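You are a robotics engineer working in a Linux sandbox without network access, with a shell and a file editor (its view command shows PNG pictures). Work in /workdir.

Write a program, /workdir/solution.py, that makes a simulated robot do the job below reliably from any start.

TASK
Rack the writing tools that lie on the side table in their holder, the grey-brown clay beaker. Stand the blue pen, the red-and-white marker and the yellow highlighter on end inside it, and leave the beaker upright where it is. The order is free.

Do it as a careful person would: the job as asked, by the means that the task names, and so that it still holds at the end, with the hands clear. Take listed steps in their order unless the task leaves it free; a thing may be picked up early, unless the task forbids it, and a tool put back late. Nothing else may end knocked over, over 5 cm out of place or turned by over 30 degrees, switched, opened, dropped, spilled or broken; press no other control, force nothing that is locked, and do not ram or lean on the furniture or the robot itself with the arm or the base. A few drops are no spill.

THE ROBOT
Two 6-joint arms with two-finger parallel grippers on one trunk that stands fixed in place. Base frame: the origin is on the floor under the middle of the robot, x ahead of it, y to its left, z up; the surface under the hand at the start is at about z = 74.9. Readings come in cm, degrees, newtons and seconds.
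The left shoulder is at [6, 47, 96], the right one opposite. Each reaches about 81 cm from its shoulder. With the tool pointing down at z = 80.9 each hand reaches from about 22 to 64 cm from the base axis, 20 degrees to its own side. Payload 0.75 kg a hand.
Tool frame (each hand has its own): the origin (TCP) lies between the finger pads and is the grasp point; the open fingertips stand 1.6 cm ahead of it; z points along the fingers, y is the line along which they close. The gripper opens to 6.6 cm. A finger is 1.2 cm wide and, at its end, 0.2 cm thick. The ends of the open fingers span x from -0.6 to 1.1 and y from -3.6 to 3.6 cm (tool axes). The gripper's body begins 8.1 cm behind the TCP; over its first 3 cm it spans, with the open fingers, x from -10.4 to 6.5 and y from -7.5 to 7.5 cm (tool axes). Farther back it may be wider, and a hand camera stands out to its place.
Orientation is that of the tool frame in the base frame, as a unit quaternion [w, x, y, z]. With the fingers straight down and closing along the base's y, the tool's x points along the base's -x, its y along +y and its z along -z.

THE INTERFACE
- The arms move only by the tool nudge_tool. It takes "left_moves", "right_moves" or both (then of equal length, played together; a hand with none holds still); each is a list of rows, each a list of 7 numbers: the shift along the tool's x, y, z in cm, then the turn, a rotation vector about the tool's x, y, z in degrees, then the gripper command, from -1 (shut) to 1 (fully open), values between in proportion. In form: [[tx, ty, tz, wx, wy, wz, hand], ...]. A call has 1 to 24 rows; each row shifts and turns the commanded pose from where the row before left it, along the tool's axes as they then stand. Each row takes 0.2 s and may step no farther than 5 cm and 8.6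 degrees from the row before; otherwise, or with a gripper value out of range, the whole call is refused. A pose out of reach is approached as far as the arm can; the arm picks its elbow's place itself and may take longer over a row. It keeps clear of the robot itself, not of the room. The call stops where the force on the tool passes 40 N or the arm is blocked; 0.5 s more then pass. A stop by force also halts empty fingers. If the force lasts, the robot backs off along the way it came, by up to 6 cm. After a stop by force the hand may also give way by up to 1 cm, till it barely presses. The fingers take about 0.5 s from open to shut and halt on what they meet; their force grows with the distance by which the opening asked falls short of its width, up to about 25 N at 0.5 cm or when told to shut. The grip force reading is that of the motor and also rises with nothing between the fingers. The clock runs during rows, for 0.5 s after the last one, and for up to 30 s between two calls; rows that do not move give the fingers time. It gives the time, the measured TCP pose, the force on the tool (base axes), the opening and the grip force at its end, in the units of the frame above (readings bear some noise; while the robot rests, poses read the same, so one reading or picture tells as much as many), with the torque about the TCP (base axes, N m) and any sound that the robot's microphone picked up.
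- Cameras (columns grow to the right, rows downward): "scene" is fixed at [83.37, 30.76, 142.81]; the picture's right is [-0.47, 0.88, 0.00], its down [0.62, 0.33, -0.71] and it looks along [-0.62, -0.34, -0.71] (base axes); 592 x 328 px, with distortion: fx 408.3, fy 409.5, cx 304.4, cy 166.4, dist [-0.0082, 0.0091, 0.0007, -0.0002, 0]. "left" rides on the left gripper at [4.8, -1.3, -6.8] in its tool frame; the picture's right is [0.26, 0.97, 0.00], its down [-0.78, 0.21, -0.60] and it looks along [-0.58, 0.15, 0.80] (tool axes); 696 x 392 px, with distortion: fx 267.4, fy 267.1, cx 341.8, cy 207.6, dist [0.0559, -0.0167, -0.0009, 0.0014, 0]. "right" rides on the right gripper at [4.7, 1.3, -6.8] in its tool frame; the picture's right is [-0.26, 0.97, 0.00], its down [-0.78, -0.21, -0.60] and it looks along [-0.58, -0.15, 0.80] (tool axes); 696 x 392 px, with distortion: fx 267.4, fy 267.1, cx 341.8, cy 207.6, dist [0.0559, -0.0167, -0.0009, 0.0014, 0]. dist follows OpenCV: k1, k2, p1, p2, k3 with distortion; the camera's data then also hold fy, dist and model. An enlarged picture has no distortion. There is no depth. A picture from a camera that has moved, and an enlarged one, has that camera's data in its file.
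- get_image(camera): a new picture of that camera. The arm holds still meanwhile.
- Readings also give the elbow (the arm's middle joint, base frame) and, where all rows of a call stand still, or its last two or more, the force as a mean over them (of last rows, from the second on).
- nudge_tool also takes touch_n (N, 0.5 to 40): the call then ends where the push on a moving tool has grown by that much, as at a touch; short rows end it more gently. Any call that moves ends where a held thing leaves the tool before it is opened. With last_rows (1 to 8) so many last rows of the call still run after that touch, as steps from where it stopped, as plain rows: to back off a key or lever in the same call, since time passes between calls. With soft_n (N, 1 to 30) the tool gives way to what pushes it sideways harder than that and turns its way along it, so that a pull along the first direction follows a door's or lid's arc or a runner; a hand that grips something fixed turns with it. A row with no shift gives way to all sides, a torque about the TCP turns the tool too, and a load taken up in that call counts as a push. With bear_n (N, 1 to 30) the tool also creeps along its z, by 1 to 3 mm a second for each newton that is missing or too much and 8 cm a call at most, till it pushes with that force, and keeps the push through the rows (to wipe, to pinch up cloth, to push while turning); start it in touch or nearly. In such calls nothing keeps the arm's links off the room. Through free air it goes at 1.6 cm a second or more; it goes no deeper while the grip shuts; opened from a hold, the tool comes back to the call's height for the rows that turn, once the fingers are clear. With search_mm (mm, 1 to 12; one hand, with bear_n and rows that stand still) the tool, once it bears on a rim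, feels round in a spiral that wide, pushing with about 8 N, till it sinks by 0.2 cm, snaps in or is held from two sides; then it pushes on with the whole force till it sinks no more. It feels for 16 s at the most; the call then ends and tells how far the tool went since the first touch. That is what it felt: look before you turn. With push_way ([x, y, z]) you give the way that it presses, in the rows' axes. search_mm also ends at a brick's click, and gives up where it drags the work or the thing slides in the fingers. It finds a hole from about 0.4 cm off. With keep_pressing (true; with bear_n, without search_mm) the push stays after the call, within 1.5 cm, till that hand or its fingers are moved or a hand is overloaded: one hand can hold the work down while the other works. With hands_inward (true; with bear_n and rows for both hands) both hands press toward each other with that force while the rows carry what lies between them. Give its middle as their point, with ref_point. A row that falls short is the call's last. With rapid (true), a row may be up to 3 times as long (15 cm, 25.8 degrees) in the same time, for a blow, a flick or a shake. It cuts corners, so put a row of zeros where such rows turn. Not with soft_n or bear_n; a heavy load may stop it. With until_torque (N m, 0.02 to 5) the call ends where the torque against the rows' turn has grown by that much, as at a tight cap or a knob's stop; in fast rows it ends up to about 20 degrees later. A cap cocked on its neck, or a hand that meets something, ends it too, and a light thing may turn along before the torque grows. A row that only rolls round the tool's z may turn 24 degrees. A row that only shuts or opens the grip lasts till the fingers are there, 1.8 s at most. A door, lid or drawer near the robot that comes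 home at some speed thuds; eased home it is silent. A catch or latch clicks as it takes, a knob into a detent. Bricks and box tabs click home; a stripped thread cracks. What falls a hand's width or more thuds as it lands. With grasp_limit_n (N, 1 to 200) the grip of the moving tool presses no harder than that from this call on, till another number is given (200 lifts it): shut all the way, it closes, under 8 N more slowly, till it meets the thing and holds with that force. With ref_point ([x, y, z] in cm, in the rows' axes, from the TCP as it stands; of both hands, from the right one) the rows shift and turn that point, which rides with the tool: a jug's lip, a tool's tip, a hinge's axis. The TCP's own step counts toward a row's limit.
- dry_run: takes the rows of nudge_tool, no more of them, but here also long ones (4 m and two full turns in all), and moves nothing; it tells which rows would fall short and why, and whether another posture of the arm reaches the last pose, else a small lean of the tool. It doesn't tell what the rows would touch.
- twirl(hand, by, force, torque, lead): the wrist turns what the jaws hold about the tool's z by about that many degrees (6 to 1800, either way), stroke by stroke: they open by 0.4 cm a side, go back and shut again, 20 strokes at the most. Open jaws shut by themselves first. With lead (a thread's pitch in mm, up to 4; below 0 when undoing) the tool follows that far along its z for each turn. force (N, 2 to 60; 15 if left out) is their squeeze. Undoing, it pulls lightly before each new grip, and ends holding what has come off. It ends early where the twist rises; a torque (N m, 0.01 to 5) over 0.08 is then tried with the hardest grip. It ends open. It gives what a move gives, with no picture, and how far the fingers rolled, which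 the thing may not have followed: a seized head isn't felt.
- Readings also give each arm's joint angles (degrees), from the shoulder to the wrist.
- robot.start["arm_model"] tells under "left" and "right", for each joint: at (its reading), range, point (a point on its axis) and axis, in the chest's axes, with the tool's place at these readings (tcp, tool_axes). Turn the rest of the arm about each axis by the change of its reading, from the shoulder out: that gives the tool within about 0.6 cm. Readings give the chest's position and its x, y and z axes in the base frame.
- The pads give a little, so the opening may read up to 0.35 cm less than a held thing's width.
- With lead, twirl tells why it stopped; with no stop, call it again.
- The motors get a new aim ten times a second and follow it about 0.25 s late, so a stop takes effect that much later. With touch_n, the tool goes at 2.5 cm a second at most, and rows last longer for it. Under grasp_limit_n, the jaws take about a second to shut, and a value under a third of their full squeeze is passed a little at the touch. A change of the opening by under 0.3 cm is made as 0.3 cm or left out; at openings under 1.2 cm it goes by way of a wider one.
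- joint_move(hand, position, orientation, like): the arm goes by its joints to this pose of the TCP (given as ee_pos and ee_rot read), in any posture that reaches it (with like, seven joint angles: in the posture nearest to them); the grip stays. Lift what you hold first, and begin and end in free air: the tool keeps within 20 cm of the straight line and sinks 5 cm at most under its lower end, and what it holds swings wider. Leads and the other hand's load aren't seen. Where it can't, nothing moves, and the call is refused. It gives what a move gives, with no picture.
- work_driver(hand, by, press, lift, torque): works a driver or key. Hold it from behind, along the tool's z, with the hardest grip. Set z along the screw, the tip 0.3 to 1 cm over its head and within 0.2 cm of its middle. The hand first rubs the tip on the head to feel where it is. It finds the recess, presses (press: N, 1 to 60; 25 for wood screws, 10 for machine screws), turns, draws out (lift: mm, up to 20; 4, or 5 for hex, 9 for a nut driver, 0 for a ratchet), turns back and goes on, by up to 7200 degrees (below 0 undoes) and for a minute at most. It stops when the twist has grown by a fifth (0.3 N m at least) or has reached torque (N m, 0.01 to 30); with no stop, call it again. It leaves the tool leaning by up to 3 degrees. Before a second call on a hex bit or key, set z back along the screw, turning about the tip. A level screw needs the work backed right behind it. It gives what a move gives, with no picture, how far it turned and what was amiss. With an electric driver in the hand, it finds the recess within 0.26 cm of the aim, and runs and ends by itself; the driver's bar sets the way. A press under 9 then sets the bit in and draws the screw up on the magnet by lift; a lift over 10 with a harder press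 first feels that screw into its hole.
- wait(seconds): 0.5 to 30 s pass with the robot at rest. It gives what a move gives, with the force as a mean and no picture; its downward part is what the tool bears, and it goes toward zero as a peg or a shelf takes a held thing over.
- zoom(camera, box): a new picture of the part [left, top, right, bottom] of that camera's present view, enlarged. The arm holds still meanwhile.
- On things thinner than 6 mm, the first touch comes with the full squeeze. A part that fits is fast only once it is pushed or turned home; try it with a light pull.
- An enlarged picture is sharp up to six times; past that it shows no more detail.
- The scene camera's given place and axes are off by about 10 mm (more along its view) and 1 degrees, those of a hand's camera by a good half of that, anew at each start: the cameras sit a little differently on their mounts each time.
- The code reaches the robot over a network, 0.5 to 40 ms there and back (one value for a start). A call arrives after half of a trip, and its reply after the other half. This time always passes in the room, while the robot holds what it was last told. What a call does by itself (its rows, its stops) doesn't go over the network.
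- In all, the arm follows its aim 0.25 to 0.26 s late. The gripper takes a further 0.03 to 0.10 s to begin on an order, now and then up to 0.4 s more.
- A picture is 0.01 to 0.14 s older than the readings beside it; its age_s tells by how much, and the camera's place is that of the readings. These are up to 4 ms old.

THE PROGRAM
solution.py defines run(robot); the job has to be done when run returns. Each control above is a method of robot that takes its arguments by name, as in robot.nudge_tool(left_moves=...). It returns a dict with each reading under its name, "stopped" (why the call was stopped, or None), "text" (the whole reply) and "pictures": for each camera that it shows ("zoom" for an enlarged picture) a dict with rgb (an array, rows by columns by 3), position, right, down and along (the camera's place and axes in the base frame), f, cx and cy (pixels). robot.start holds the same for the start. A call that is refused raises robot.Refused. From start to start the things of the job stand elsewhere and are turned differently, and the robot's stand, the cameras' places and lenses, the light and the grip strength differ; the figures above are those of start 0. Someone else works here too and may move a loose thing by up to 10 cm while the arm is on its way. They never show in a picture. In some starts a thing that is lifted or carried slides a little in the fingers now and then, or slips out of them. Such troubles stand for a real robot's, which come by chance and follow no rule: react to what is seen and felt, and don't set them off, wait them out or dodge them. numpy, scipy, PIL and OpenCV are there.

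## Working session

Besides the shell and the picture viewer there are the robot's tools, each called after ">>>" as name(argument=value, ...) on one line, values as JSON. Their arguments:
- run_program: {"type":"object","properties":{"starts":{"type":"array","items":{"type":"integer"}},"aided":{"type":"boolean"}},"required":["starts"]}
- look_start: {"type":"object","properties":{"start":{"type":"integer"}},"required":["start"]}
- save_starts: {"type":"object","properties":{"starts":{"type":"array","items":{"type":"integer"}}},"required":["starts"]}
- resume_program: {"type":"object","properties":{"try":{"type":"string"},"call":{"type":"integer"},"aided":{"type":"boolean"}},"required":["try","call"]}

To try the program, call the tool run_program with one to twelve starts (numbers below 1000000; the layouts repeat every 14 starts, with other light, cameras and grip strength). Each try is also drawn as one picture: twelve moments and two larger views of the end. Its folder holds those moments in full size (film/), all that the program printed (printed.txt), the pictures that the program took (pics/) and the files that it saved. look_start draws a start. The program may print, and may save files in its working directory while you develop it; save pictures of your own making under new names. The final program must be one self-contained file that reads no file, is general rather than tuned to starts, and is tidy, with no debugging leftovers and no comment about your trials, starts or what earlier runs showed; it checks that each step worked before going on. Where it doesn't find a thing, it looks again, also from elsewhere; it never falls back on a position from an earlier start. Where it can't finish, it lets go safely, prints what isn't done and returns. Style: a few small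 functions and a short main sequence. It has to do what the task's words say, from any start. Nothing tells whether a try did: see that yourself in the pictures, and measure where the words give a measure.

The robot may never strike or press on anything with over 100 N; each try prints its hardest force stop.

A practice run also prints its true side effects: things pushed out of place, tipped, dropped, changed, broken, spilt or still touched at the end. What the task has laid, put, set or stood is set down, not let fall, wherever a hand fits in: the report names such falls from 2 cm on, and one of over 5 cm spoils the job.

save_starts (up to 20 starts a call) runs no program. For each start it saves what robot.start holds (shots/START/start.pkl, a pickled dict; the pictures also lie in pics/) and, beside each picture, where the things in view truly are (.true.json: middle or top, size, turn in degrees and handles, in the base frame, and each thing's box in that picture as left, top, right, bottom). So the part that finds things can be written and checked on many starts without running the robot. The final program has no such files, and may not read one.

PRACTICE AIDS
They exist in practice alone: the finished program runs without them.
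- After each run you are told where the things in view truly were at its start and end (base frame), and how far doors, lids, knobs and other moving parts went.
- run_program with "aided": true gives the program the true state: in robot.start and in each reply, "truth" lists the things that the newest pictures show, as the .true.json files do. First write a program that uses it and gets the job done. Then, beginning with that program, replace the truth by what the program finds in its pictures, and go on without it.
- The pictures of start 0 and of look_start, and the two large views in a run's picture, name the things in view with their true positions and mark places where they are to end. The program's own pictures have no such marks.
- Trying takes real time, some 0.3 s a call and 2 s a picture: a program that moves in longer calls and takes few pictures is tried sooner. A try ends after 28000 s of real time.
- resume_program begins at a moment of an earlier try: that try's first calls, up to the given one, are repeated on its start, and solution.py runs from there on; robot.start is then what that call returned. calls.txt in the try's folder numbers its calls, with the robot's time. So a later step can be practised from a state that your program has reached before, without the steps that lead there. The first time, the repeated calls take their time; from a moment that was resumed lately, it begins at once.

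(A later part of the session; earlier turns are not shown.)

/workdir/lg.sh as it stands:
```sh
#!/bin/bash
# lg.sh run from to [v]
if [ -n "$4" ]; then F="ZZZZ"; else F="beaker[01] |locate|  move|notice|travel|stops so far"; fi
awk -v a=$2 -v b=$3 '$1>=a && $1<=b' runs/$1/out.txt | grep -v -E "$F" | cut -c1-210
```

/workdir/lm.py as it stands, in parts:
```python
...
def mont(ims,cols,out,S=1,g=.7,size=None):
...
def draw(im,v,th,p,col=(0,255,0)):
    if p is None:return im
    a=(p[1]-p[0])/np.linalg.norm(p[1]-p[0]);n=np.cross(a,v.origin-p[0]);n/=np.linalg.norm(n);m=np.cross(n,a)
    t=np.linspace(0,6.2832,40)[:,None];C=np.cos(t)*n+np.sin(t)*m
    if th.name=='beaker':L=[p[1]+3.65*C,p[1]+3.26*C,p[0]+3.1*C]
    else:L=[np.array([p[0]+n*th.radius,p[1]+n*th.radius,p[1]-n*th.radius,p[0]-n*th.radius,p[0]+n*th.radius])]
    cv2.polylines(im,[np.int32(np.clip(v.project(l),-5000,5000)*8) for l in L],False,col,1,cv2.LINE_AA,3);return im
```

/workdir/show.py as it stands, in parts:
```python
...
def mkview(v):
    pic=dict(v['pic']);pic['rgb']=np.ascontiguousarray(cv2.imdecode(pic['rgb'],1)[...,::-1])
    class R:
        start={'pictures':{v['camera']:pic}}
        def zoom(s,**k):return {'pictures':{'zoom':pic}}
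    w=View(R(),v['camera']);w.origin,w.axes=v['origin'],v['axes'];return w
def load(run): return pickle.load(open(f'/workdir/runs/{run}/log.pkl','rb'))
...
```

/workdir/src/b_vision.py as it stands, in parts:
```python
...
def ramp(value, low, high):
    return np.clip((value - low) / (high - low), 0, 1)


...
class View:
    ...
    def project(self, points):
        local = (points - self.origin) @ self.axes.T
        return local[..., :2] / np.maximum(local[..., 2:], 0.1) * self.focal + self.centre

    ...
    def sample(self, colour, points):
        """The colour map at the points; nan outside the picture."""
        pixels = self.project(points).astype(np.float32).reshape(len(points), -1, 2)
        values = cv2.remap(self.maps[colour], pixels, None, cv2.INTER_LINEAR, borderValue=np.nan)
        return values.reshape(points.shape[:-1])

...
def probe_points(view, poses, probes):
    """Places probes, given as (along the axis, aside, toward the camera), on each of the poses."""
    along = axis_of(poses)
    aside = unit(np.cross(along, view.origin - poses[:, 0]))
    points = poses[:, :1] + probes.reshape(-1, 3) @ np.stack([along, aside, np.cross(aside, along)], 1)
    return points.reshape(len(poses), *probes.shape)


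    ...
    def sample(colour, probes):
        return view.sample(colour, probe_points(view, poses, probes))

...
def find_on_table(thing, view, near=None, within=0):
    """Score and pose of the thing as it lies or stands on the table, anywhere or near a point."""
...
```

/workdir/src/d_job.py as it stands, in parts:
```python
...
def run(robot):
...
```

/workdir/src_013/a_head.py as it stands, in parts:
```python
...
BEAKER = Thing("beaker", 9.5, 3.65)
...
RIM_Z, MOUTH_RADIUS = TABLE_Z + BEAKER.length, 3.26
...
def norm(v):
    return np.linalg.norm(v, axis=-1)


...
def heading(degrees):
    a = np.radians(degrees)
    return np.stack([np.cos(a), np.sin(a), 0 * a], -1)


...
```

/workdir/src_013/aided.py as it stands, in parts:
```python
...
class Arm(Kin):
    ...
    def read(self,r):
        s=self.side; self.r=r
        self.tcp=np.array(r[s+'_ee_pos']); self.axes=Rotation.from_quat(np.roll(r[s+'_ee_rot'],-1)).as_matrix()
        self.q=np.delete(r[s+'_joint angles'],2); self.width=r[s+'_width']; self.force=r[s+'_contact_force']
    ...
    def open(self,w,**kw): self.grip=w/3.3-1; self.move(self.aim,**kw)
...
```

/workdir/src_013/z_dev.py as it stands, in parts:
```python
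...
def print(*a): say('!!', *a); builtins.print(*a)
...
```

```bash
cd /workdir && ./lg.sh 014_start7 215 265 v | grep -v -E "way[01]|travel|notice"; echo; ./lg.sh 014_start22 135 172 v | grep -v -E "way[01]|travel|notice"
```

```text
  216    move right [52.9,-9.5,102.6] err [-0.2,0.4,-1.2] F -4.00 w 0.85 q [57,50,52,-85,82,82]
  217    move right [52.9,-9.6,100.8] err [-0.1,0.3,0.6] F 4.70 w 0.85 q [56,51,53,-86,82,87]
  217   #152 beaker0 beaker [scene] score 0.75 TRUE-err [-2.1,-1.3,0.1]
  217   #153 beaker1 beaker [scene] score 0.72 tilt 0.67 TRUE-err [-0.7,-1.0,3.3]
  217   #154 beaker0 beaker [left] score 0.81 TRUE-err [1.4,-1.1,0.1]
  217   #155 beaker1 beaker [left] score 0.72 tilt 2.81 TRUE-err [1.2,0.3,1.1]
  217   #156 air pen [scene,left] support [0.42,0.56] shift [[0.5,-0.6,-0.2],[1.1,-0.4,-0.2]] rel [[1.7,0.0,15.4],[-0.5,4.6,28.6]] TRUE-err [-0.6,-0.5,0.0] REL-err [0.2,0.1,0.0] foot 90.10
  217   off gate [0.4,-0.5,5.9] 2.48
  219    move right [53.4,-9.6,101.7] err [0.3,0.4,-2.2] F -5.10 w 0.85 q [57,50,54,-87,83,86]
  220    move right [53.2,-9.9,100.7] err [0.1,0.1,0.3] F 4.40 w 0.85 q [57,50,56,-88,83,90]
  220   #157 beaker0 beaker [scene] score 0.78 TRUE-err [-2.1,-1.3,0.1]
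  220   #158 beaker1 beaker [scene] score 0.71 tilt 1.06 TRUE-err [-0.7,-1.0,3.4]
  220   #159 beaker0 beaker [left] score 0.81 TRUE-err [1.2,-1.2,0.1]
  220   #160 beaker1 beaker [left] score 0.76 tilt 3.70 TRUE-err [0.8,1.2,2.0]
  220   #161 air pen [scene,left] support [0.47,0.61] shift [[0.3,-0.7,-0.3],[0.2,0.7,-0.8]] rel [[1.8,-0.4,15.1],[-1.0,5.4,27.7]] TRUE-err [-0.3,-0.4,-0.5] REL-err [0.5,0.2,-0.5] foot 90.00
  220   off gate [0.4,-0.9,5.6] 5.63
  222    move right [53.1,-9.7,102.8] err [0.1,0.3,-2.1] F -6.50 w 0.85 q [57,46,57,-84,81,89]
  223    move right [53.1,-9.7,101.9] err [0.0,0.2,0.6] F 4.70 w 0.85 q [57,46,59,-85,80,94]
  223   #162 beaker0 beaker [scene] score 0.79 TRUE-err [-1.9,-1.3,0.1]
  223   #163 beaker1 beaker [scene] score 0.71 tilt 0.60 TRUE-err [-0.8,-1.0,3.3]
  223   #164 beaker0 beaker [left] score 0.81 TRUE-err [1.2,-1.2,0.1]
  223   #165 beaker1 beaker [left] score 0.75 tilt 3.74 TRUE-err [0.8,1.1,1.9]
  223   #166 air pen [scene,left] support [0.45,0.65] shift [[0.0,-0.1,0.0],[0.0,-0.1,0.0]] rel [[1.3,0.3,15.8],[-1.3,4.8,29.0]] TRUE-err [-0.2,-0.4,-0.5] REL-err [0.6,0.2,-0.5] foot 90.90
  223   off gate [0.0,-0.1,6.3] 0.57
  224    move right [53.0,-9.9,100.7] err [0.0,0.1,0.7] F 5.10 w 0.85 q [57,47,60,-85,80,96]
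  225    move right [53.1,-9.9,99.3] err [0.0,0.1,0.7] F 4.40 w 0.85 q [57,48,60,-85,80,98]
  226    move right [53.1,-9.9,97.8] err [0.0,0.0,0.7] F 4.30 w 0.85 q [57,49,61,-86,80,100]
  226    move right [53.1,-9.9,96.6] err [0.0,-0.1,0.7] F 4.50 w 0.85 q [57,50,62,-86,80,101]
  227    move right [53.0,-9.9,95.0] err [0.0,-0.1,0.5] F 2.50 w 0.85 q [57,52,62,-86,80,102]
  227   #167 beaker0 beaker [scene] score 0.72 TRUE-err [-1.6,-1.1,0.1]
  227   #168 beaker1 beaker [scene] score 0.73 tilt 0.65 TRUE-err [-0.6,-1.0,3.7]
  227   #169 beaker0 beaker [left] score 0.58 TRUE-err [1.8,-1.2,0.1]
  227   #170 beaker1 beaker [left] score 0.67 tilt 3.92 TRUE-err [1.0,0.7,1.6]
  227   #171 air pen [scene,left] support [0.50,0.70] shift [[-0.4,0.0,0.4],[-0.3,0.0,0.4]] rel [[0.8,0.3,9.2],[-1.7,4.7,22.4]] TRUE-err [-0.5,-0.3,-0.1] REL-err [0.3,0.3,-0.1] foot 83.80
  229    move right [52.8,-9.9,94.1] err [0.0,0.0,0.7] F 4.30 w 0.85 q [57,53,62,-87,80,105]
  230    move right [52.8,-9.9,93.2] err [-0.1,0.1,0.6] F 4.70 w 0.85 q [57,54,62,-88,80,106]
  230    move right [53.0,-10.0,92.2] err [-0.2,0.2,0.3] F 4.00 w 0.85 q [57,55,62,-88,79,106]
  231    move right [53.2,-10.1,91.6] err [-0.2,0.2,0.4] F 4.50 w 0.85 q [57,56,62,-88,79,107]
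  232    move right [53.3,-10.3,90.6] err [-0.2,0.1,0.2] F 5.30 w 0.85 q [56,57,62,-88,79,107]
  232   #172 beaker0 beaker [scene] score 0.70 TRUE-err [-2.2,-1.2,0.1]
  232   #173 beaker1 beaker [scene] score 0.70 tilt 0.84 TRUE-err [-0.6,-1.0,3.8]
  232   #174 beaker0 beaker [left] score 0.48 TRUE-err [-5.6,-2.8,0.1]
  232   #175 beaker1 beaker [left] score 0.44 tilt 3.72 TRUE-err [-6.1,1.0,3.0]
  239    move left [23.2,0.4,116.8] err [-0.1,-0.4,-1.2] F 8.50 w 6.55 q [79,13,58,-24,83,49]
  239   #176 beaker0 beaker [left] score 0.47 TRUE-err [-2.3,7.9,0.1]
  239   #177 beaker1 beaker [left] score 0.36 tilt 7.84 TRUE-err [-5.0,7.6,2.8]
  247    move left [50.8,33.0,112.7] err [-0.1,0.2,0.7] F 6.70 w 6.55 q [-1,19,64,49,97,-83]
  247   #178 beaker0 beaker [left] score 0.64 TRUE-err [1.6,1.6,0.1]
  247   #179 beaker1 beaker [left] score 0.59 tilt 7.66 TRUE-err [1.7,-1.1,-1.4]
  254    move left [29.8,3.5,116.6] err [0.1,-0.3,-1.4] F -6.50 w 6.55 q [66,12,60,-10,81,27]
  254   #180 beaker0 beaker [left] score 0.42 TRUE-err [1.2,1.1,0.1]
  254   #181 beaker1 beaker [left] score 0.32 tilt 12.06 TRUE-err [5.1,-2.1,-4.2]
  254 !! Setback: the pen is not seen over the beaker.
  255    move right [53.4,-10.3,89.7] err [-0.2,0.2,0.1] F 6.30 w 0.85 q [56,58,62,-88,79,108]
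  255    move right [53.4,-10.4,88.9] err [-0.3,0.2,0.2] F 6.20 w 0.85 q [56,58,62,-89,79,109]
  256    move right [53.6,-10.4,88.1] err [-0.1,0.2,0.2] F 7.30 w 0.85 q [56,60,61,-89,78,110]
  257    move right [53.5,-10.5,87.2] err [-0.2,0.2,0.2] F 6.70 w 0.85 q [56,61,61,-89,78,111]
  258    move right [53.6,-10.6,86.5] err [-0.2,0.2,0.3] F 8.50 w 0.85 q [56,62,61,-89,78,111]
  258   bottom [[0.1,0.0,0.1],[0.0,0.0,0.1]]
  258   #182 release pen [scene,left] rel [[-0.9,4.1,14.0],[1.8,-0.5,0.8]] TRUE-err [-0.4,-0.2,-0.1] REL-err [0.4,0.4,-0.1] foot 75.40
  258    move right [53.6,-10.6,86.5] err [-0.2,0.2,-0.6] F 0.10 w 0.85 q [56,62,61,-89,78,111]
  258 !! TRUE moved clay beaker [55.90,-13.20,79.80] 4
  260    move right [53.6,-10.5,86.6] err [-0.2,0.2,-0.5] F 1.40 w 2.26 q [56,62,61,-90,78,111]
  260 !! TRUE moved clay beaker [55.80,-13.50,79.60] 0
  261    move right [52.2,-8.4,92.1] err [0.0,-0.2,-2.5] F -7.40 w 2.26 q [58,57,58,-86,81,101]
  261   #183 left pen [scene,left] TRUE-err [0.2,-0.3,0.4]
  262    move right [48.8,-6.6,96.3] err [0.2,0.0,-2.2] F -7.50 w 2.26 q [62,53,58,-85,85,98]

  135    move left [46.2,0.3,103.7] err [0.0,-0.2,-0.8] F -5.10 w 1.54 q [65,37,60,-65,68,80]
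  139    move right [49.6,-28.0,112.2] err [-0.2,-0.1,0.2] F -11.50 w 6.58 q [9,24,52,39,104,-78]
  139   #93 beaker0 beaker [scene] score 0.93 TRUE-err [2.1,-0.6,0.1]
  139   #94 beaker1 beaker [scene] score 0.81 tilt 1.11 TRUE-err [2.2,0.0,0.4]
  139   #95 beaker0 beaker [right] score 0.61 TRUE-err [0.0,-7.6,0.1]
  139   #96 beaker1 beaker [right] score 0.75 tilt 6.71 TRUE-err [-0.1,-4.1,-4.3]
  139   #97 air marker [scene,right] support [0.64,0.64] shift [[-0.2,0.9,-0.1],[-0.2,0.9,-0.1]] rel [[-0.3,-2.0,30.9],[-0.1,-0.3,17.5]] TRUE-err [0.1,0.9,0.0] REL-err [0.1,0.2,0.0] foot 92.20
  141    move left [46.1,0.9,103.2] err [-0.1,0.2,0.0] F -3.40 w 1.54 q [65,38,59,-66,68,80]
  142    move left [46.2,0.7,100.4] err [0.0,-0.1,0.6] F 6.10 w 1.54 q [65,40,62,-68,66,86]
  142   #98 beaker0 beaker [scene] score 0.92 TRUE-err [2.1,-0.6,0.1]
  142   #99 beaker1 beaker [scene] score 0.81 tilt 1.15 TRUE-err [2.2,0.1,0.5]
  142   #100 beaker0 beaker [right] score 0.57 TRUE-err [0.0,-7.6,0.1]
  142   #101 beaker1 beaker [right] score 0.75 tilt 6.22 TRUE-err [-0.2,-3.9,-4.4]
  142   #102 air marker [scene,right] support [0.69,0.73] shift [[-0.1,-0.1,0.0],[0.0,-0.1,0.0]] rel [[-0.1,-2.7,27.5],[0.3,-1.2,14.1]] TRUE-err [-0.1,0.8,0.0] REL-err [0.0,0.2,0.0] foot 88.90
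  142   off gate [0.0,0.0,4.6] 0.20
  144    move left [46.1,0.6,99.0] err [-0.1,-0.1,0.6] F 3.90 w 1.54 q [65,40,64,-69,64,89]
  144    move left [46.2,0.5,97.9] err [0.0,-0.2,0.7] F 4.90 w 1.54 q [65,41,65,-70,64,90]
  145    move left [46.2,0.6,96.4] err [-0.1,-0.2,0.6] F 5.00 w 1.54 q [65,42,66,-71,63,93]
  146    move left [46.2,0.6,95.3] err [-0.1,-0.2,0.7] F 5.30 w 1.54 q [65,43,67,-72,62,94]
  146   #103 beaker0 beaker [scene] score 0.86 TRUE-err [1.7,-0.2,0.1]
  146   #104 beaker1 beaker [scene] score 0.77 tilt 0.15 TRUE-err [2.2,0.1,0.6]
  146   #105 beaker0 beaker [right] score 0.58 TRUE-err [0.0,-7.6,0.1]
  146   #106 beaker1 beaker [right] score 0.77 tilt 5.95 TRUE-err [-0.2,-3.9,-4.5]
  146   #107 air marker [scene,right] support [0.71,0.75] shift [[-0.2,0.0,0.0],[-0.1,-0.2,0.0]] rel [[-0.4,-2.6,22.5],[0.3,-1.4,9.0]] TRUE-err [-0.2,0.8,-0.1] REL-err [-0.1,0.1,-0.1] foot 83.80
  148    move left [46.1,0.7,94.3] err [0.0,-0.1,0.7] F 3.10 w 1.54 q [65,44,67,-72,62,94]
  149    move left [46.1,0.7,93.2] err [0.0,0.0,0.6] F 4.50 w 1.54 q [65,45,67,-72,62,95]
  149    move left [46.1,0.7,92.3] err [-0.1,0.0,0.5] F 3.90 w 1.54 q [65,46,67,-72,62,96]
  150    move left [46.1,0.5,91.2] err [-0.1,-0.1,0.4] F 2.70 w 1.54 q [65,47,67,-73,62,97]
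  150   #108 beaker0 beaker [scene] score 0.86 TRUE-err [2.1,-0.5,0.1]
  150   #109 beaker1 beaker [scene] score 0.73 tilt 0.28 TRUE-err [2.3,0.2,0.7]
  150   #110 beaker0 beaker [right] score 0.52 TRUE-err [-13.8,10.2,0.1]
  150   #111 beaker1 beaker [right] score 0.40 tilt 2.32 TRUE-err [-14.8,13.2,-1.7]
  156    move right [20.0,-35.8,112.0] err [-0.1,-0.2,0.0] F 8.80 w 6.58 q [-17,-56,132,48,92,-68]
  156   #112 beaker0 beaker [right] score 0.44 TRUE-err [-6.3,-3.7,0.1]
  156   #113 beaker1 beaker [right] score 0.32 tilt 0.33 TRUE-err [-7.0,-3.9,1.0]
  161    move right [44.1,-28.2,118.1] err [-0.3,-0.3,0.1] F -14.00 w 6.58 q [12,12,58,34,104,-64]
  161   #114 beaker0 beaker [right] score 0.49 TRUE-err [-8.6,-1.1,0.1]
  161   #115 beaker1 beaker [right] score 0.37 tilt 6.24 TRUE-err [-9.0,0.6,-1.8]
  165    move right [24.7,-29.0,112.1] err [0.0,-0.1,0.1] F 8.60 w 6.58 q [24,-43,124,29,65,-38]
  165   #116 beaker0 beaker [right] score 0.42 TRUE-err [-15.7,3.1,0.1]
  165   #117 beaker1 beaker [right] score 0.25 tilt 2.42 TRUE-err [-13.8,6.6,-2.7]
  165 !! Setback: the marker is not seen over the beaker.
  166    move left [46.2,0.5,90.4] err [0.0,-0.1,0.5] F 3.80 w 1.54 q [65,48,67,-73,62,98]
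  167    move left [46.2,0.4,89.6] err [0.0,-0.2,0.5] F 5.20 w 1.54 q [65,49,67,-74,61,99]
  168    move left [46.2,0.5,88.9] err [0.0,-0.2,0.7] F 4.30 w 1.54 q [65,50,67,-75,61,101]
  168    move left [46.2,0.5,87.9] err [0.0,-0.1,0.7] F 5.10 w 1.54 q [65,51,67,-75,61,102]
  169    move left [46.3,0.6,87.0] err [0.1,0.0,0.8] F 6.80 w 1.54 q [65,52,67,-76,60,103]
  169   bottom [[0.1,0.1,0.1],[0.1,0.1,0.1]]
  169   #118 release marker [scene,right] rel [[-0.1,-2.6,14.2],[0.5,-1.1,0.8]] TRUE-err [-0.2,0.8,0.0] REL-err [-0.1,0.1,0.0] foot 75.50
  170    move left [46.2,0.6,87.0] err [0.1,0.0,-0.1] F 2.70 w 1.54 q [65,52,67,-76,60,102]
  171    move left [46.2,0.6,87.0] err [0.0,0.0,-0.1] F 3.20 w 2.95 q [65,52,67,-75,60,101]
  172    move left [46.0,0.0,92.7] err [0.1,0.3,-2.3] F -7.70 w 2.95 q [65,47,63,-70,64,91]
  172   #119 left marker [scene,right] TRUE-err [-0.5,-0.1,0.1]
```

```bash
cd /workdir && FULL=1 python3 show.py 3 600 014_start22:105,110,112,114 014_start7:174,176,178,182
```

```text
(no output)
```

View /workdir/pics/a.png

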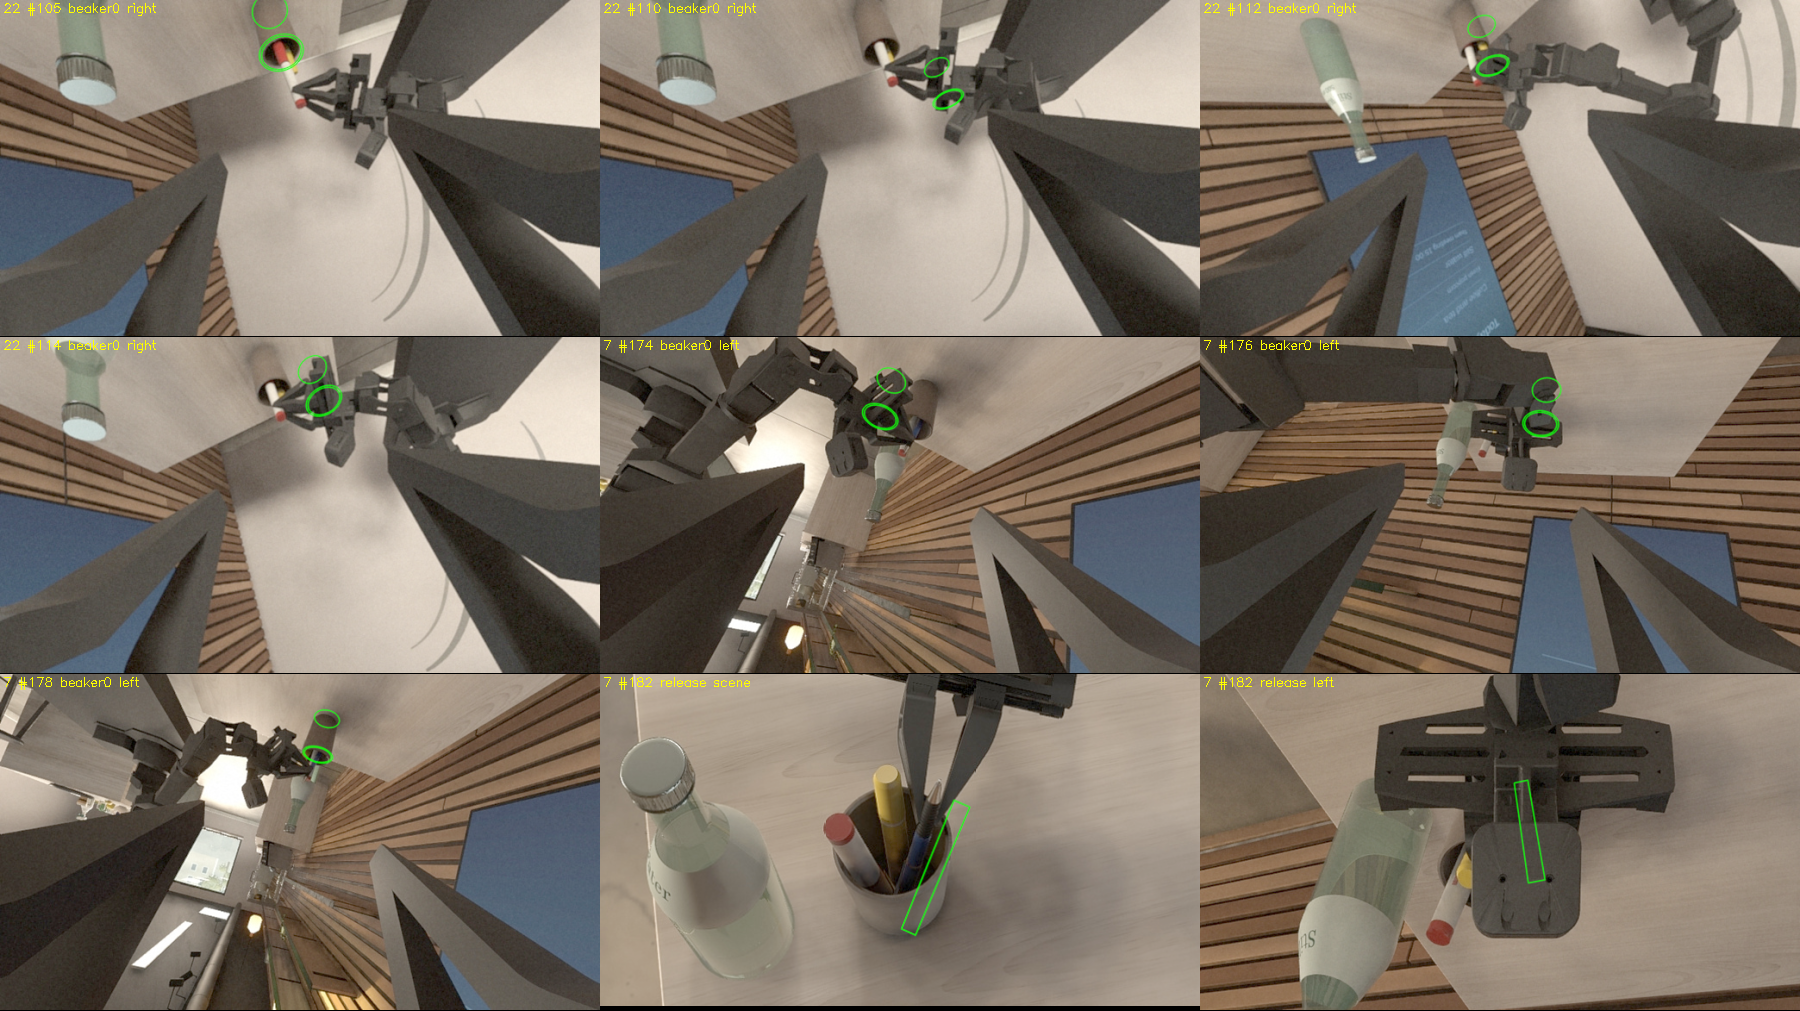

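```bash
cd /workdir && ls shots/0 shots/0/pics | head -20; cat > t17.py <<'E'
import pickle,glob,json,numpy as np,sys
for f in sorted(sum([glob.glob(f'runs/{b}_*/log.pkl') for b in sys.argv[1:]],[])):
    s=int(f.split('start')[1].split('/')[0])
    T={}
    for j in glob.glob(f'shots/{s%14}/pics/*.true.json'):
        d=json.load(open(j)); d=d if isinstance(d,list) else d.get('things',d)
        for t in d: T[t['name']]=np.array(t['centre'])
    L=pickle.load(open(f,'rb'));seen=set()
    for i,e in enumerate(L):
        for n,t in e['truth'].items():
            if n not in seen and n in T:
                seen.add(n)
                if np.linalg.norm(T[n]-t['centre'])>.3: print(f,i,n,T[n],t['centre'])
print('done')
E
python3 t17.py 011 013 014
cat > t18.py <<'E'
exec(open('show.py').read().split("if __name__")[0])
from multiprocessing import Pool
def job(run):
    L=load(run[5:]);o=[]
    for i,e in enumerate(L):
        if e['tag']=='beaker1':
            w=mkview(e['views'][0])
            sm=cv2.GaussianBlur(w.picture['rgb'].astype(np.float32),(0,0),.5+w.focal/1500);grey=sm.mean(2);lo,hi=np.percentile(grey,[75,95])
            r,g,b=np.log(sm/np.median(sm[(grey>=lo)&(grey<=hi)],axis=0)+.04).transpose(2,0,1)
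            w.maps.update(rg=r-g,rb=r-b)
            P=probe_points(w,e['pose'][None],3.5*heading(np.arange(-50,51,25))[:,::-1]+7*X)
            err=norm(e['pose'].mean(0)-e['truth']['clay beaker']['centre'])
            o.append((run[5:],i,w.camera,e['kw']['score'],err,np.nanmedian(w.sample('rg',P)),np.nanmedian(w.sample('rb',P))))
    return o
with Pool(8) as P: R=sum(P.map(job,sorted(glob.glob('runs/01[34]_*'))),[])
a=np.array([r[3:] for r in R]);good=(a[:,0]>.62)
print(len(a),good.sum());print(np.nanpercentile(a[good],[0,1,5,50,95,100],axis=0).round(2))
for r in R:
    if r[3]<.55: print(r[:3],np.round(r[3:],2))
E
python3 t18.py
```

```text
shots/0:
pics
start.pkl

shots/0/pics:
000_left.json
000_left.png
000_left.true.json
000_right.json
000_right.png
000_right.true.json
000_scene.json
000_scene.png
000_scene.true.json
done
1161 1033
[[ 0.62  0.36 -0.09 -0.13]
 [ 0.63  0.47  0.01  0.  ]
 [ 0.66  0.76  0.02  0.02]
 [ 0.81  2.05  0.08  0.13]
 [ 0.92  4.72  0.11  0.19]
 [ 0.97  6.74  0.14  0.25]]
('013_start1', 117, 'right') [0.54 1.62 0.07 0.14]
('013_start10', 151, 'scene') [ 0.47 18.89 -0.02 -0.  ]
('013_start10', 158, 'scene') [ 3.800e-01  1.851e+01 -3.000e-02  1.000e-02]
('013_start10', 165, 'scene') [ 0.5   4.22 -0.02 -0.04]
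('013_start10', 210, 'scene') [ 0.36 11.73  0.    0.02]
('013_start10', 217, 'scene') [0.5  2.83 0.01 0.03]
('013_start10', 222, 'scene') [0.51 1.45 0.03 0.03]
('013_start10', 299, 'scene') [ 0.47  1.41 -0.01 -0.01]
('013_start10', 304, 'scene') [ 4.600e-01  2.557e+01 -3.000e-02 -2.000e-02]
('013_start10', 326, 'scene') [ 0.55 26.09 -0.03 -0.03]
('013_start10', 330, 'right') [0.29 9.35 0.02 0.01]
('013_start10', 335, 'scene') [ 0.42  3.92 -0.01 -0.03]
('013_start10', 342, 'scene') [ 0.35 14.11 -0.04 -0.03]
('013_start10', 349, 'scene') [ 3.400e-01  2.791e+01 -2.000e-02 -3.000e-02]
('013_start10', 466, 'scene') [ 0.47 25.04 -0.04 -0.03]
('013_start10', 473, 'scene') [ 4.200e-01  2.271e+01 -2.000e-02 -2.000e-02]
('013_start10', 495, 'scene') [ 0.33  8.04 -0.02 -0.02]
('013_start10', 502, 'scene') [ 0.36  9.12 -0.01 -0.04]
('013_start10', 749, 'scene') [ 0.42  3.28 -0.01 -0.02]
('013_start10', 761, 'scene') [ 0.41  8.56 -0.02 -0.02]
('013_start12', 152, 'scene') [0.54 2.55 0.09 0.14]
('013_start12', 209, 'scene') [0.51 2.54 0.09 0.14]
('013_start12', 216, 'scene') [0.54 2.8  0.08 0.15]
('013_start3', 102, 'right') [0.45 2.29 0.05 0.09]
('013_start3', 111, 'right') [0.27 6.51 0.04 0.06]
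('013_start3', 133, 'scene') [ 0.49 41.59  0.08  0.16]
('013_start3', 154, 'scene') [ 0.48 41.85  0.07  0.14]
('013_start3', 173, 'scene') [ 0.32 33.2  -0.06 -0.1 ]
('013_start3', 212, 'right') [0.26 5.66 0.03 0.06]
('013_start3', 258, 'right') [0.54 1.35 0.05 0.07]
('013_start3', 267, 'right') [0.31 4.83 0.02 0.04]
('013_start5', 211, 'left') [0.46 9.   0.09 0.21]
('013_start7', 222, 'left') [ 2.800e-01  1.534e+01 -8.000e-02 -1.000e-02]
('013_start8', 134, 'right') [0.55 4.45 0.06 0.1 ]
('013_start8', 171, 'left') [0.54 3.36 0.1  0.14]
('013_start8', 232, 'right') [0.37 6.3  0.06 0.1 ]
('013_start9', 217, 'left') [ 0.49 17.03 -0.02 -0.05]
('013_start9', 219, 'left') [ 0.37  9.76  0.   -0.01]
('013_start9', 221, 'left') [ 0.44 17.95 -0.04 -0.11]
('013_start9', 223, 'left') [ 3.200e-01  1.132e+01 -0.000e+00 -1.000e-02]
('013_start9', 272, 'left') [ 0.47 15.52 -0.   -0.04]
('013_start9', 274, 'left') [ 0.29 13.89  0.02  0.04]
('014_start10', 159, 'scene') [0.54 9.57 0.01 0.02]
('014_start10', 187, 'right') [0.54 2.91 0.09 0.17]
('014_start16', 157, 'scene') [0.5  2.49 0.08 0.14]
('014_start17', 110, 'right') [0.54 1.38 0.1  0.1 ]
('014_start17', 119, 'right') [ 0.3  14.8   0.33  0.52]
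('014_start17', 143, 'scene') [ 0.41 16.96  0.02  0.03]
('014_start17', 150, 'scene') [ 0.29  9.26 -0.05 -0.07]
('014_start17', 157, 'scene') [3.4e-01 1.1e+01 1.0e-02 7.0e-02]
('014_start17', 164, 'scene') [ 4.000e-01  2.648e+01 -1.000e-02 -5.000e-02]
('014_start20', 91, 'scene') [0.45 2.71 0.03 0.04]
('014_start20', 98, 'scene') [ 0.54  5.12 -0.07 -0.07]
('014_start20', 149, 'scene') [3.900e-01 1.182e+01 1.000e-02 1.000e-02]
('014_start20', 156, 'scene') [ 4.500e-01  1.005e+01 -1.000e-02 -2.000e-02]
('014_start20', 208, 'left') [ 0.52 11.7   0.05  0.1 ]
('014_start20', 210, 'right') [0.51 1.48 0.08 0.11]
('014_start21', 121, 'scene') [0.5  1.35 0.06 0.11]
('014_start21', 167, 'left') [0.52 2.93 0.08 0.16]
('014_start22', 111, 'right') [ 4.00e-01  1.99e+01 -1.00e-02 -2.00e-02]
('014_start22', 113, 'right') [0.32 8.04 0.01 0.01]
('014_start22', 115, 'right') [ 0.37  9.16 -0.03 -0.03]
('014_start22', 117, 'right') [ 0.25 15.49  0.04  0.05]
('014_start3', 103, 'right') [0.46 1.98 0.06 0.08]
('014_start3', 112, 'right') [0.28 4.37 0.04 0.08]
('014_start3', 140, 'scene') [0.54 3.27 0.06 0.06]
('014_start3', 145, 'scene') [ 0.32 12.92  0.02  0.03]
('014_start3', 152, 'scene') [0.35 3.14 0.1  0.15]
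('014_start3', 161, 'scene') [ 2.90e-01  3.29e+01 -1.00e-02 -1.00e-02]
('014_start3', 165, 'right') [0.25 4.8  0.03 0.07]
('014_start7', 175, 'left') [ 0.44  6.93 -0.02 -0.01]
('014_start7', 177, 'left') [ 0.36  9.54 -0.04 -0.03]
('014_start7', 181, 'left') [0.32 6.91 0.03 0.08]
```

```bash
cd /workdir && sed -i '/^for r in R:/,$d' t18.py && cat >> t18.py <<'E'
import collections
D=collections.defaultdict(list)
for r in R:
    if r[3]>.62: D[r[0],r[2]].append(r[5])
for k,g in itertools.groupby(sorted(D),key=lambda k:k[0]): print(k.ljust(12),*[f"{c[1]} {np.nanmin(D[c]):.2f}/{np.nanmedian(D[c]):.2f}  " for c in g])
E
python3 t18.py; grep -E "beaker1.*scene" runs/014_start17/out.txt | tail -8;  FULL=1 python3 show.py 3 600 014_start17:142,156 014_start3:144,160,103,112 014_start20:148,155,208
```

```text
1161 1033
[[ 0.62  0.36 -0.09 -0.13]
 [ 0.63  0.47  0.01  0.  ]
 [ 0.66  0.76  0.02  0.02]
 [ 0.81  2.05  0.08  0.13]
 [ 0.92  4.72  0.11  0.19]
 [ 0.97  6.74  0.14  0.25]]
013_start1   left 0.07/0.08   right 0.07/0.08   scene 0.05/0.06  
013_start10  left 0.05/0.07   right 0.07/0.09   scene -0.01/0.02  
013_start11  left 0.07/0.10   right 0.04/0.05   scene 0.04/0.06  
013_start12  left 0.07/0.08   right 0.10/0.11   scene 0.08/0.08  
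013_start13  left 0.08/0.08   right 0.09/0.10   scene 0.11/0.13  
013_start14  left 0.07/0.09   right 0.06/0.09   scene 0.03/0.05  
013_start3   left 0.05/0.09   right 0.04/0.05   scene 0.04/0.05  
013_start4   left 0.06/0.08   right 0.06/0.08   scene 0.05/0.05  
013_start5   left 0.07/0.08   right 0.06/0.07   scene 0.01/0.05  
013_start7   left 0.06/0.10   right 0.07/0.08   scene -0.00/0.02  
013_start8   left 0.07/0.09   right 0.05/0.06   scene 0.06/0.08  
013_start9   left 0.07/0.08   right 0.08/0.09   scene 0.04/0.07  
014_start10  left 0.05/0.07   right 0.08/0.10   scene 0.00/0.02  
014_start15  left 0.07/0.09   right 0.06/0.07   scene 0.01/0.03  
014_start16  left 0.06/0.08   right 0.09/0.09   scene 0.07/0.09  
014_start17  left 0.04/0.08   right 0.04/0.06   scene 0.03/0.04  
014_start18  left 0.06/0.08   right 0.06/0.07   scene 0.08/0.09  
014_start19  left 0.06/0.08   right 0.08/0.09   scene 0.05/0.05  
014_start20  left 0.05/0.06   right 0.07/0.08   scene -0.09/0.04  
014_start21  left 0.08/0.09   right 0.02/0.04   scene 0.07/0.07  
014_start22  left 0.10/0.10   right 0.08/0.10   scene 0.08/0.10  
014_start23  left 0.08/0.10   right 0.05/0.05   scene 0.05/0.06  
014_start3   left 0.05/0.06   right 0.04/0.06   scene 0.04/0.05  
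014_start7   left 0.08/0.10   right 0.07/0.08   scene 0.01/0.02  
  142   #103 beaker1 beaker [scene] score 0.61 tilt 0.15 TRUE-err [0.7,0.3,0.7]
  147   #108 beaker1 beaker [scene] score 0.59 tilt 0.75 TRUE-err [0.3,1.1,-0.6]
  170   #115 beaker1 beaker [scene] score 0.64 tilt 0.21 TRUE-err [0.6,0.4,0.6]
  219   #143 beaker1 beaker [scene] score 0.41 tilt 0.20 TRUE-err [-11.7,11.8,3.5]
  229   #150 beaker1 beaker [scene] score 0.29 tilt 0.46 TRUE-err [-7.1,5.8,1.2]
  241   #157 beaker1 beaker [scene] score 0.34 tilt 1.00 TRUE-err [-10.3,-3.8,-0.3]
  253   #164 beaker1 beaker [scene] score 0.40 tilt 0.61 TRUE-err [-18.7,-18.8,-0.2]
  281   #173 beaker1 beaker [scene] score 0.58 tilt 0.30 TRUE-err [0.8,0.0,1.0]
```

View /workdir/pics/a.png

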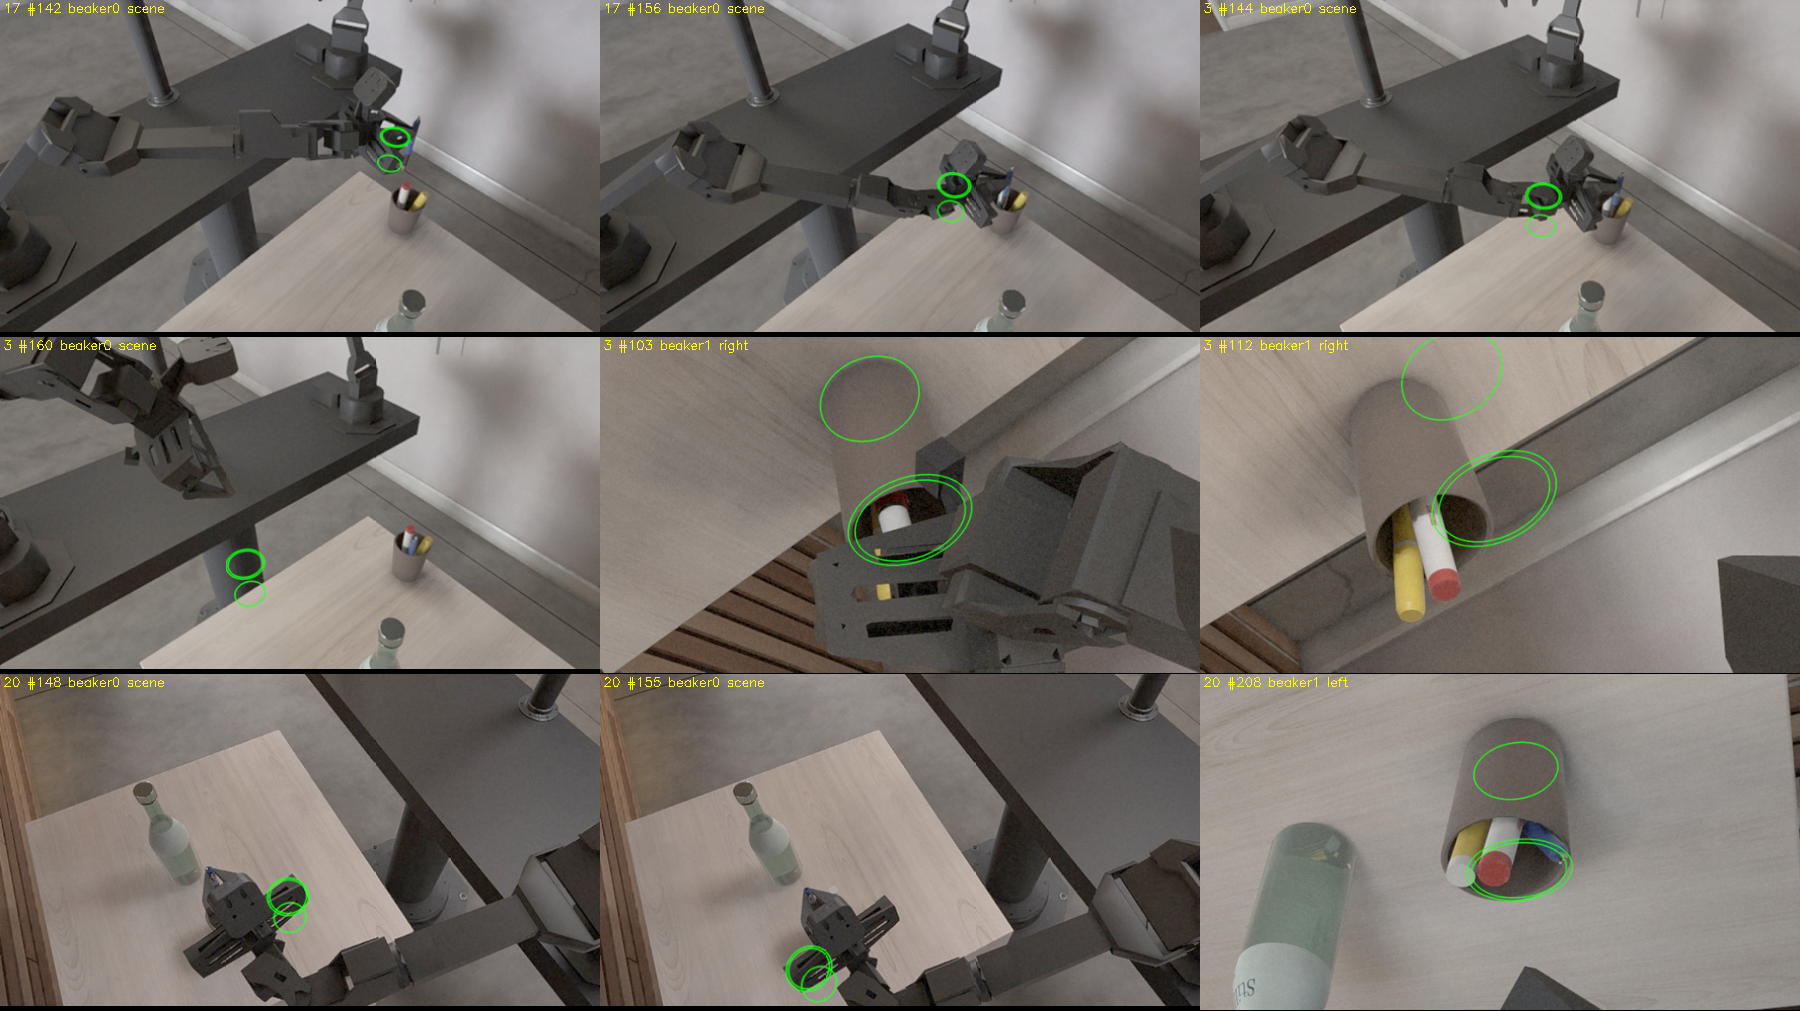

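```bash
cd /workdir && nproc && cat > t19.py <<'E'
exec(open('show.py').read().split("if __name__")[0])
from multiprocessing import Pool
cv2.setNumThreads(1)
def make(floor=-1,chroma=0,pens=0,smooth=0,pct=20):
  def beaker_score(view, poses, step):
    def ring(radius, degrees, height=BEAKER.length):
        return radius * heading(degrees)[:, ::-1] + height * X
    def outline(grow):
        heights = np.linspace(1.2, 9, 10)
        side = np.column_stack([heights, np.interp(heights, [0, 9.5], [3.1, BEAKER.radius]) + grow, 0 * heights])
        return np.vstack([side, side * [1, -1, 1], ring(3.0 + grow, np.arange(-50, 51, 20), 0.1),
                          ring(BEAKER.radius + grow, np.arange(90, 271, 15)),
                          ring(MOUTH_RADIUS + min(grow, 0.25), np.arange(0, 360, 10))])
    def sample(colour, probes):
        return view.sample(colour, probe_points(view, poses, probes))
    edges = np.tanh((sample("clay", outline(-step)) - sample("clay", outline(step))) / 0.25)
    edges=np.maximum(edges,floor)
    if pens: edges=edges*(1-sample('pen',outline(0)))
    mouth = sample("light", np.vstack([ring(r, np.arange(0, 360, 30)) for r in (1.2, 2.4)]))
    wall = sample("light", ring(3.5, np.arange(-50, 51, 25), 7))
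    depth = np.median(wall, 1) - np.percentile(mouth, pct, 1)
    s=np.nan_to_num(edges).mean(1) * ramp(np.nan_to_num(depth), 0, 0.45)
    W=np.vstack([ring(3.2+h/22, np.arange(-50, 51, 25), h) for h in (3,5.5,8)])
    if chroma: s=s*(1-chroma+chroma*ramp(np.nan_to_num(sample('rg',W),nan=.1),-.01,.03).mean(1))
    if smooth: s=s*ramp(np.nan_to_num(abs(np.diff(sample('light',W).reshape(-1,3,5),axis=1))).mean((1,2)),.6,.12)
    return s
  return beaker_score
V=dict(base={},f0=dict(floor=0),c=dict(chroma=.6),s=dict(smooth=1),cs=dict(chroma=.6,smooth=1),f0cs=dict(floor=0,chroma=.6,smooth=1),f0csp=dict(floor=0,chroma=.6,smooth=1,pct=8),f0cp=dict(floor=0,chroma=.6,pct=8))
def prep(v):
    w=mkview(v)
    sm=cv2.GaussianBlur(w.picture['rgb'].astype(np.float32),(0,0),.5+w.focal/1500);grey=sm.mean(2);lo,hi=np.percentile(grey,[75,95])
    r,g,b=np.log(sm/np.median(sm[(grey>=lo)&(grey<=hi)],axis=0)+.04).transpose(2,0,1)
    w.maps.update(rg=r-g,pen=np.max([w.maps[k] for k in('red','yellow','blue')],0));return w
def job(run):
    global beaker_score
    L=load(run[5:]);o=[]
    ref=np.median([e['pose'].mean(0)-e['truth']['clay beaker']['centre'] for e in L if e['tag']=='beaker0' and e['views'][0]['camera']=='scene' and e['kw']['score']>.65],0)
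    for i,e in enumerate(L):
        if e['tag']=='beaker0' and e['kw']['score']<.68:
            w=prep(e['views'][0]);t=np.array(e['truth']['clay beaker']['centre']);r=[]
            for k in V.values():
                beaker_score=make(**k);s,p=find_on_table(BEAKER,w)
                d=p.mean(0)-t
                r.append((s,norm(d-ref)<2 if w.camera=='scene' else norm(d)<9,norm(d)))
            o.append((run[5:],i,w.camera,r))
    return o
if __name__=='__main__':
  with Pool(8) as P: R=sum(P.map(job,sorted(glob.glob('runs/01[34]_*')),1),[])
  pickle.dump(R,open('t19.pkl','wb'))
  for cam in (True,False):
    a=np.array([r[3] for r in R if (r[2]=='scene')==cam])
    print('scene' if cam else 'hand',len(a))
    for j,k in enumerate(V):
        ok=a[:,j,1]>0;print(k.ljust(8),ok.sum(),'ok',np.percentile(a[ok,j,0],[0,5,25,50]).round(2),'bad',np.sort(a[~ok,j,0])[::-1][:6].round(2))
E
time OMP_NUM_THREADS=1 python3 t19.py
```

```text
2
scene 67
base     34 ok [0.52 0.52 0.55 0.59] bad [0.71 0.7  0.66 0.66 0.65 0.62]
f0       47 ok [0.59 0.65 0.67 0.71] bad [0.76 0.75 0.73 0.7  0.7  0.69]
c        45 ok [0.28 0.35 0.49 0.54] bad [0.49 0.42 0.41 0.4  0.39 0.38]
s        41 ok [0.42 0.51 0.54 0.56] bad [0.63 0.63 0.63 0.62 0.61 0.61]
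cs       45 ok [0.29 0.34 0.47 0.54] bad [0.48 0.37 0.37 0.35 0.34 0.34]
f0cs     48 ok [0.35 0.42 0.56 0.67] bad [0.43 0.41 0.41 0.41 0.4  0.39]
f0csp    47 ok [0.35 0.42 0.56 0.67] bad [0.53 0.44 0.43 0.41 0.41 0.41]
f0cp     54 ok [0.38 0.41 0.52 0.66] bad [0.59 0.54 0.48 0.47 0.44 0.43]
hand 145
base     124 ok [0.42 0.46 0.57 0.63] bad [0.8  0.78 0.77 0.77 0.71 0.69]
f0       128 ok [0.46 0.57 0.68 0.72] bad [0.82 0.8  0.8  0.79 0.76 0.75]
c        129 ok [0.37 0.44 0.57 0.62] bad [0.6  0.58 0.52 0.47 0.44 0.44]
s        131 ok [0.37 0.46 0.57 0.63] bad [0.74 0.7  0.59 0.58 0.55 0.54]
cs       133 ok [0.31 0.42 0.56 0.62] bad [0.58 0.48 0.45 0.43 0.42 0.32]
f0cs     135 ok [0.29 0.55 0.67 0.71] bad [0.67 0.5  0.5  0.5  0.41 0.4 ]
f0csp    135 ok [0.29 0.55 0.67 0.71] bad [0.67 0.5  0.5  0.5  0.41 0.41]
f0cp     129 ok [0.47 0.59 0.68 0.71] bad [0.67 0.66 0.66 0.53 0.53 0.51]
real	1m49.426s
user	3m2.843s
sys	0m6.060s
```

```bash
cd /workdir && cat > t20.py <<'E'
exec(open('t19.py').read().split("if __name__=='__main__':\n  with")[0])
R=pickle.load(open('t19.pkl','rb'));j=list(V).index(sys.argv[1]);ims=[]
beaker_score=make(**V[sys.argv[1]])
for run,i,cam,r in R:
    if not r[j][1] or r[j][0]<.42:
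        e=load(run)[i];w=prep(e['views'][0]);s,p=find_on_table(BEAKER,w);im=w.picture['rgb'].copy();draw(im,w,BEAKER,p)
        c=w.project(np.array(e['truth']['clay beaker']['centre']));cv2.circle(im,(int(c[0]),int(c[1])),5,(255,0,0),2)
        ims.append((f"{run[1:3]}/{run[9:]} {i} {s:.2f}",im))
print(len(ims));mont(ims[:36],6,'/workdir/pics/a.png',1,.6,(330,186))
E
python3 t20.py f0cs
```

```text
35
```

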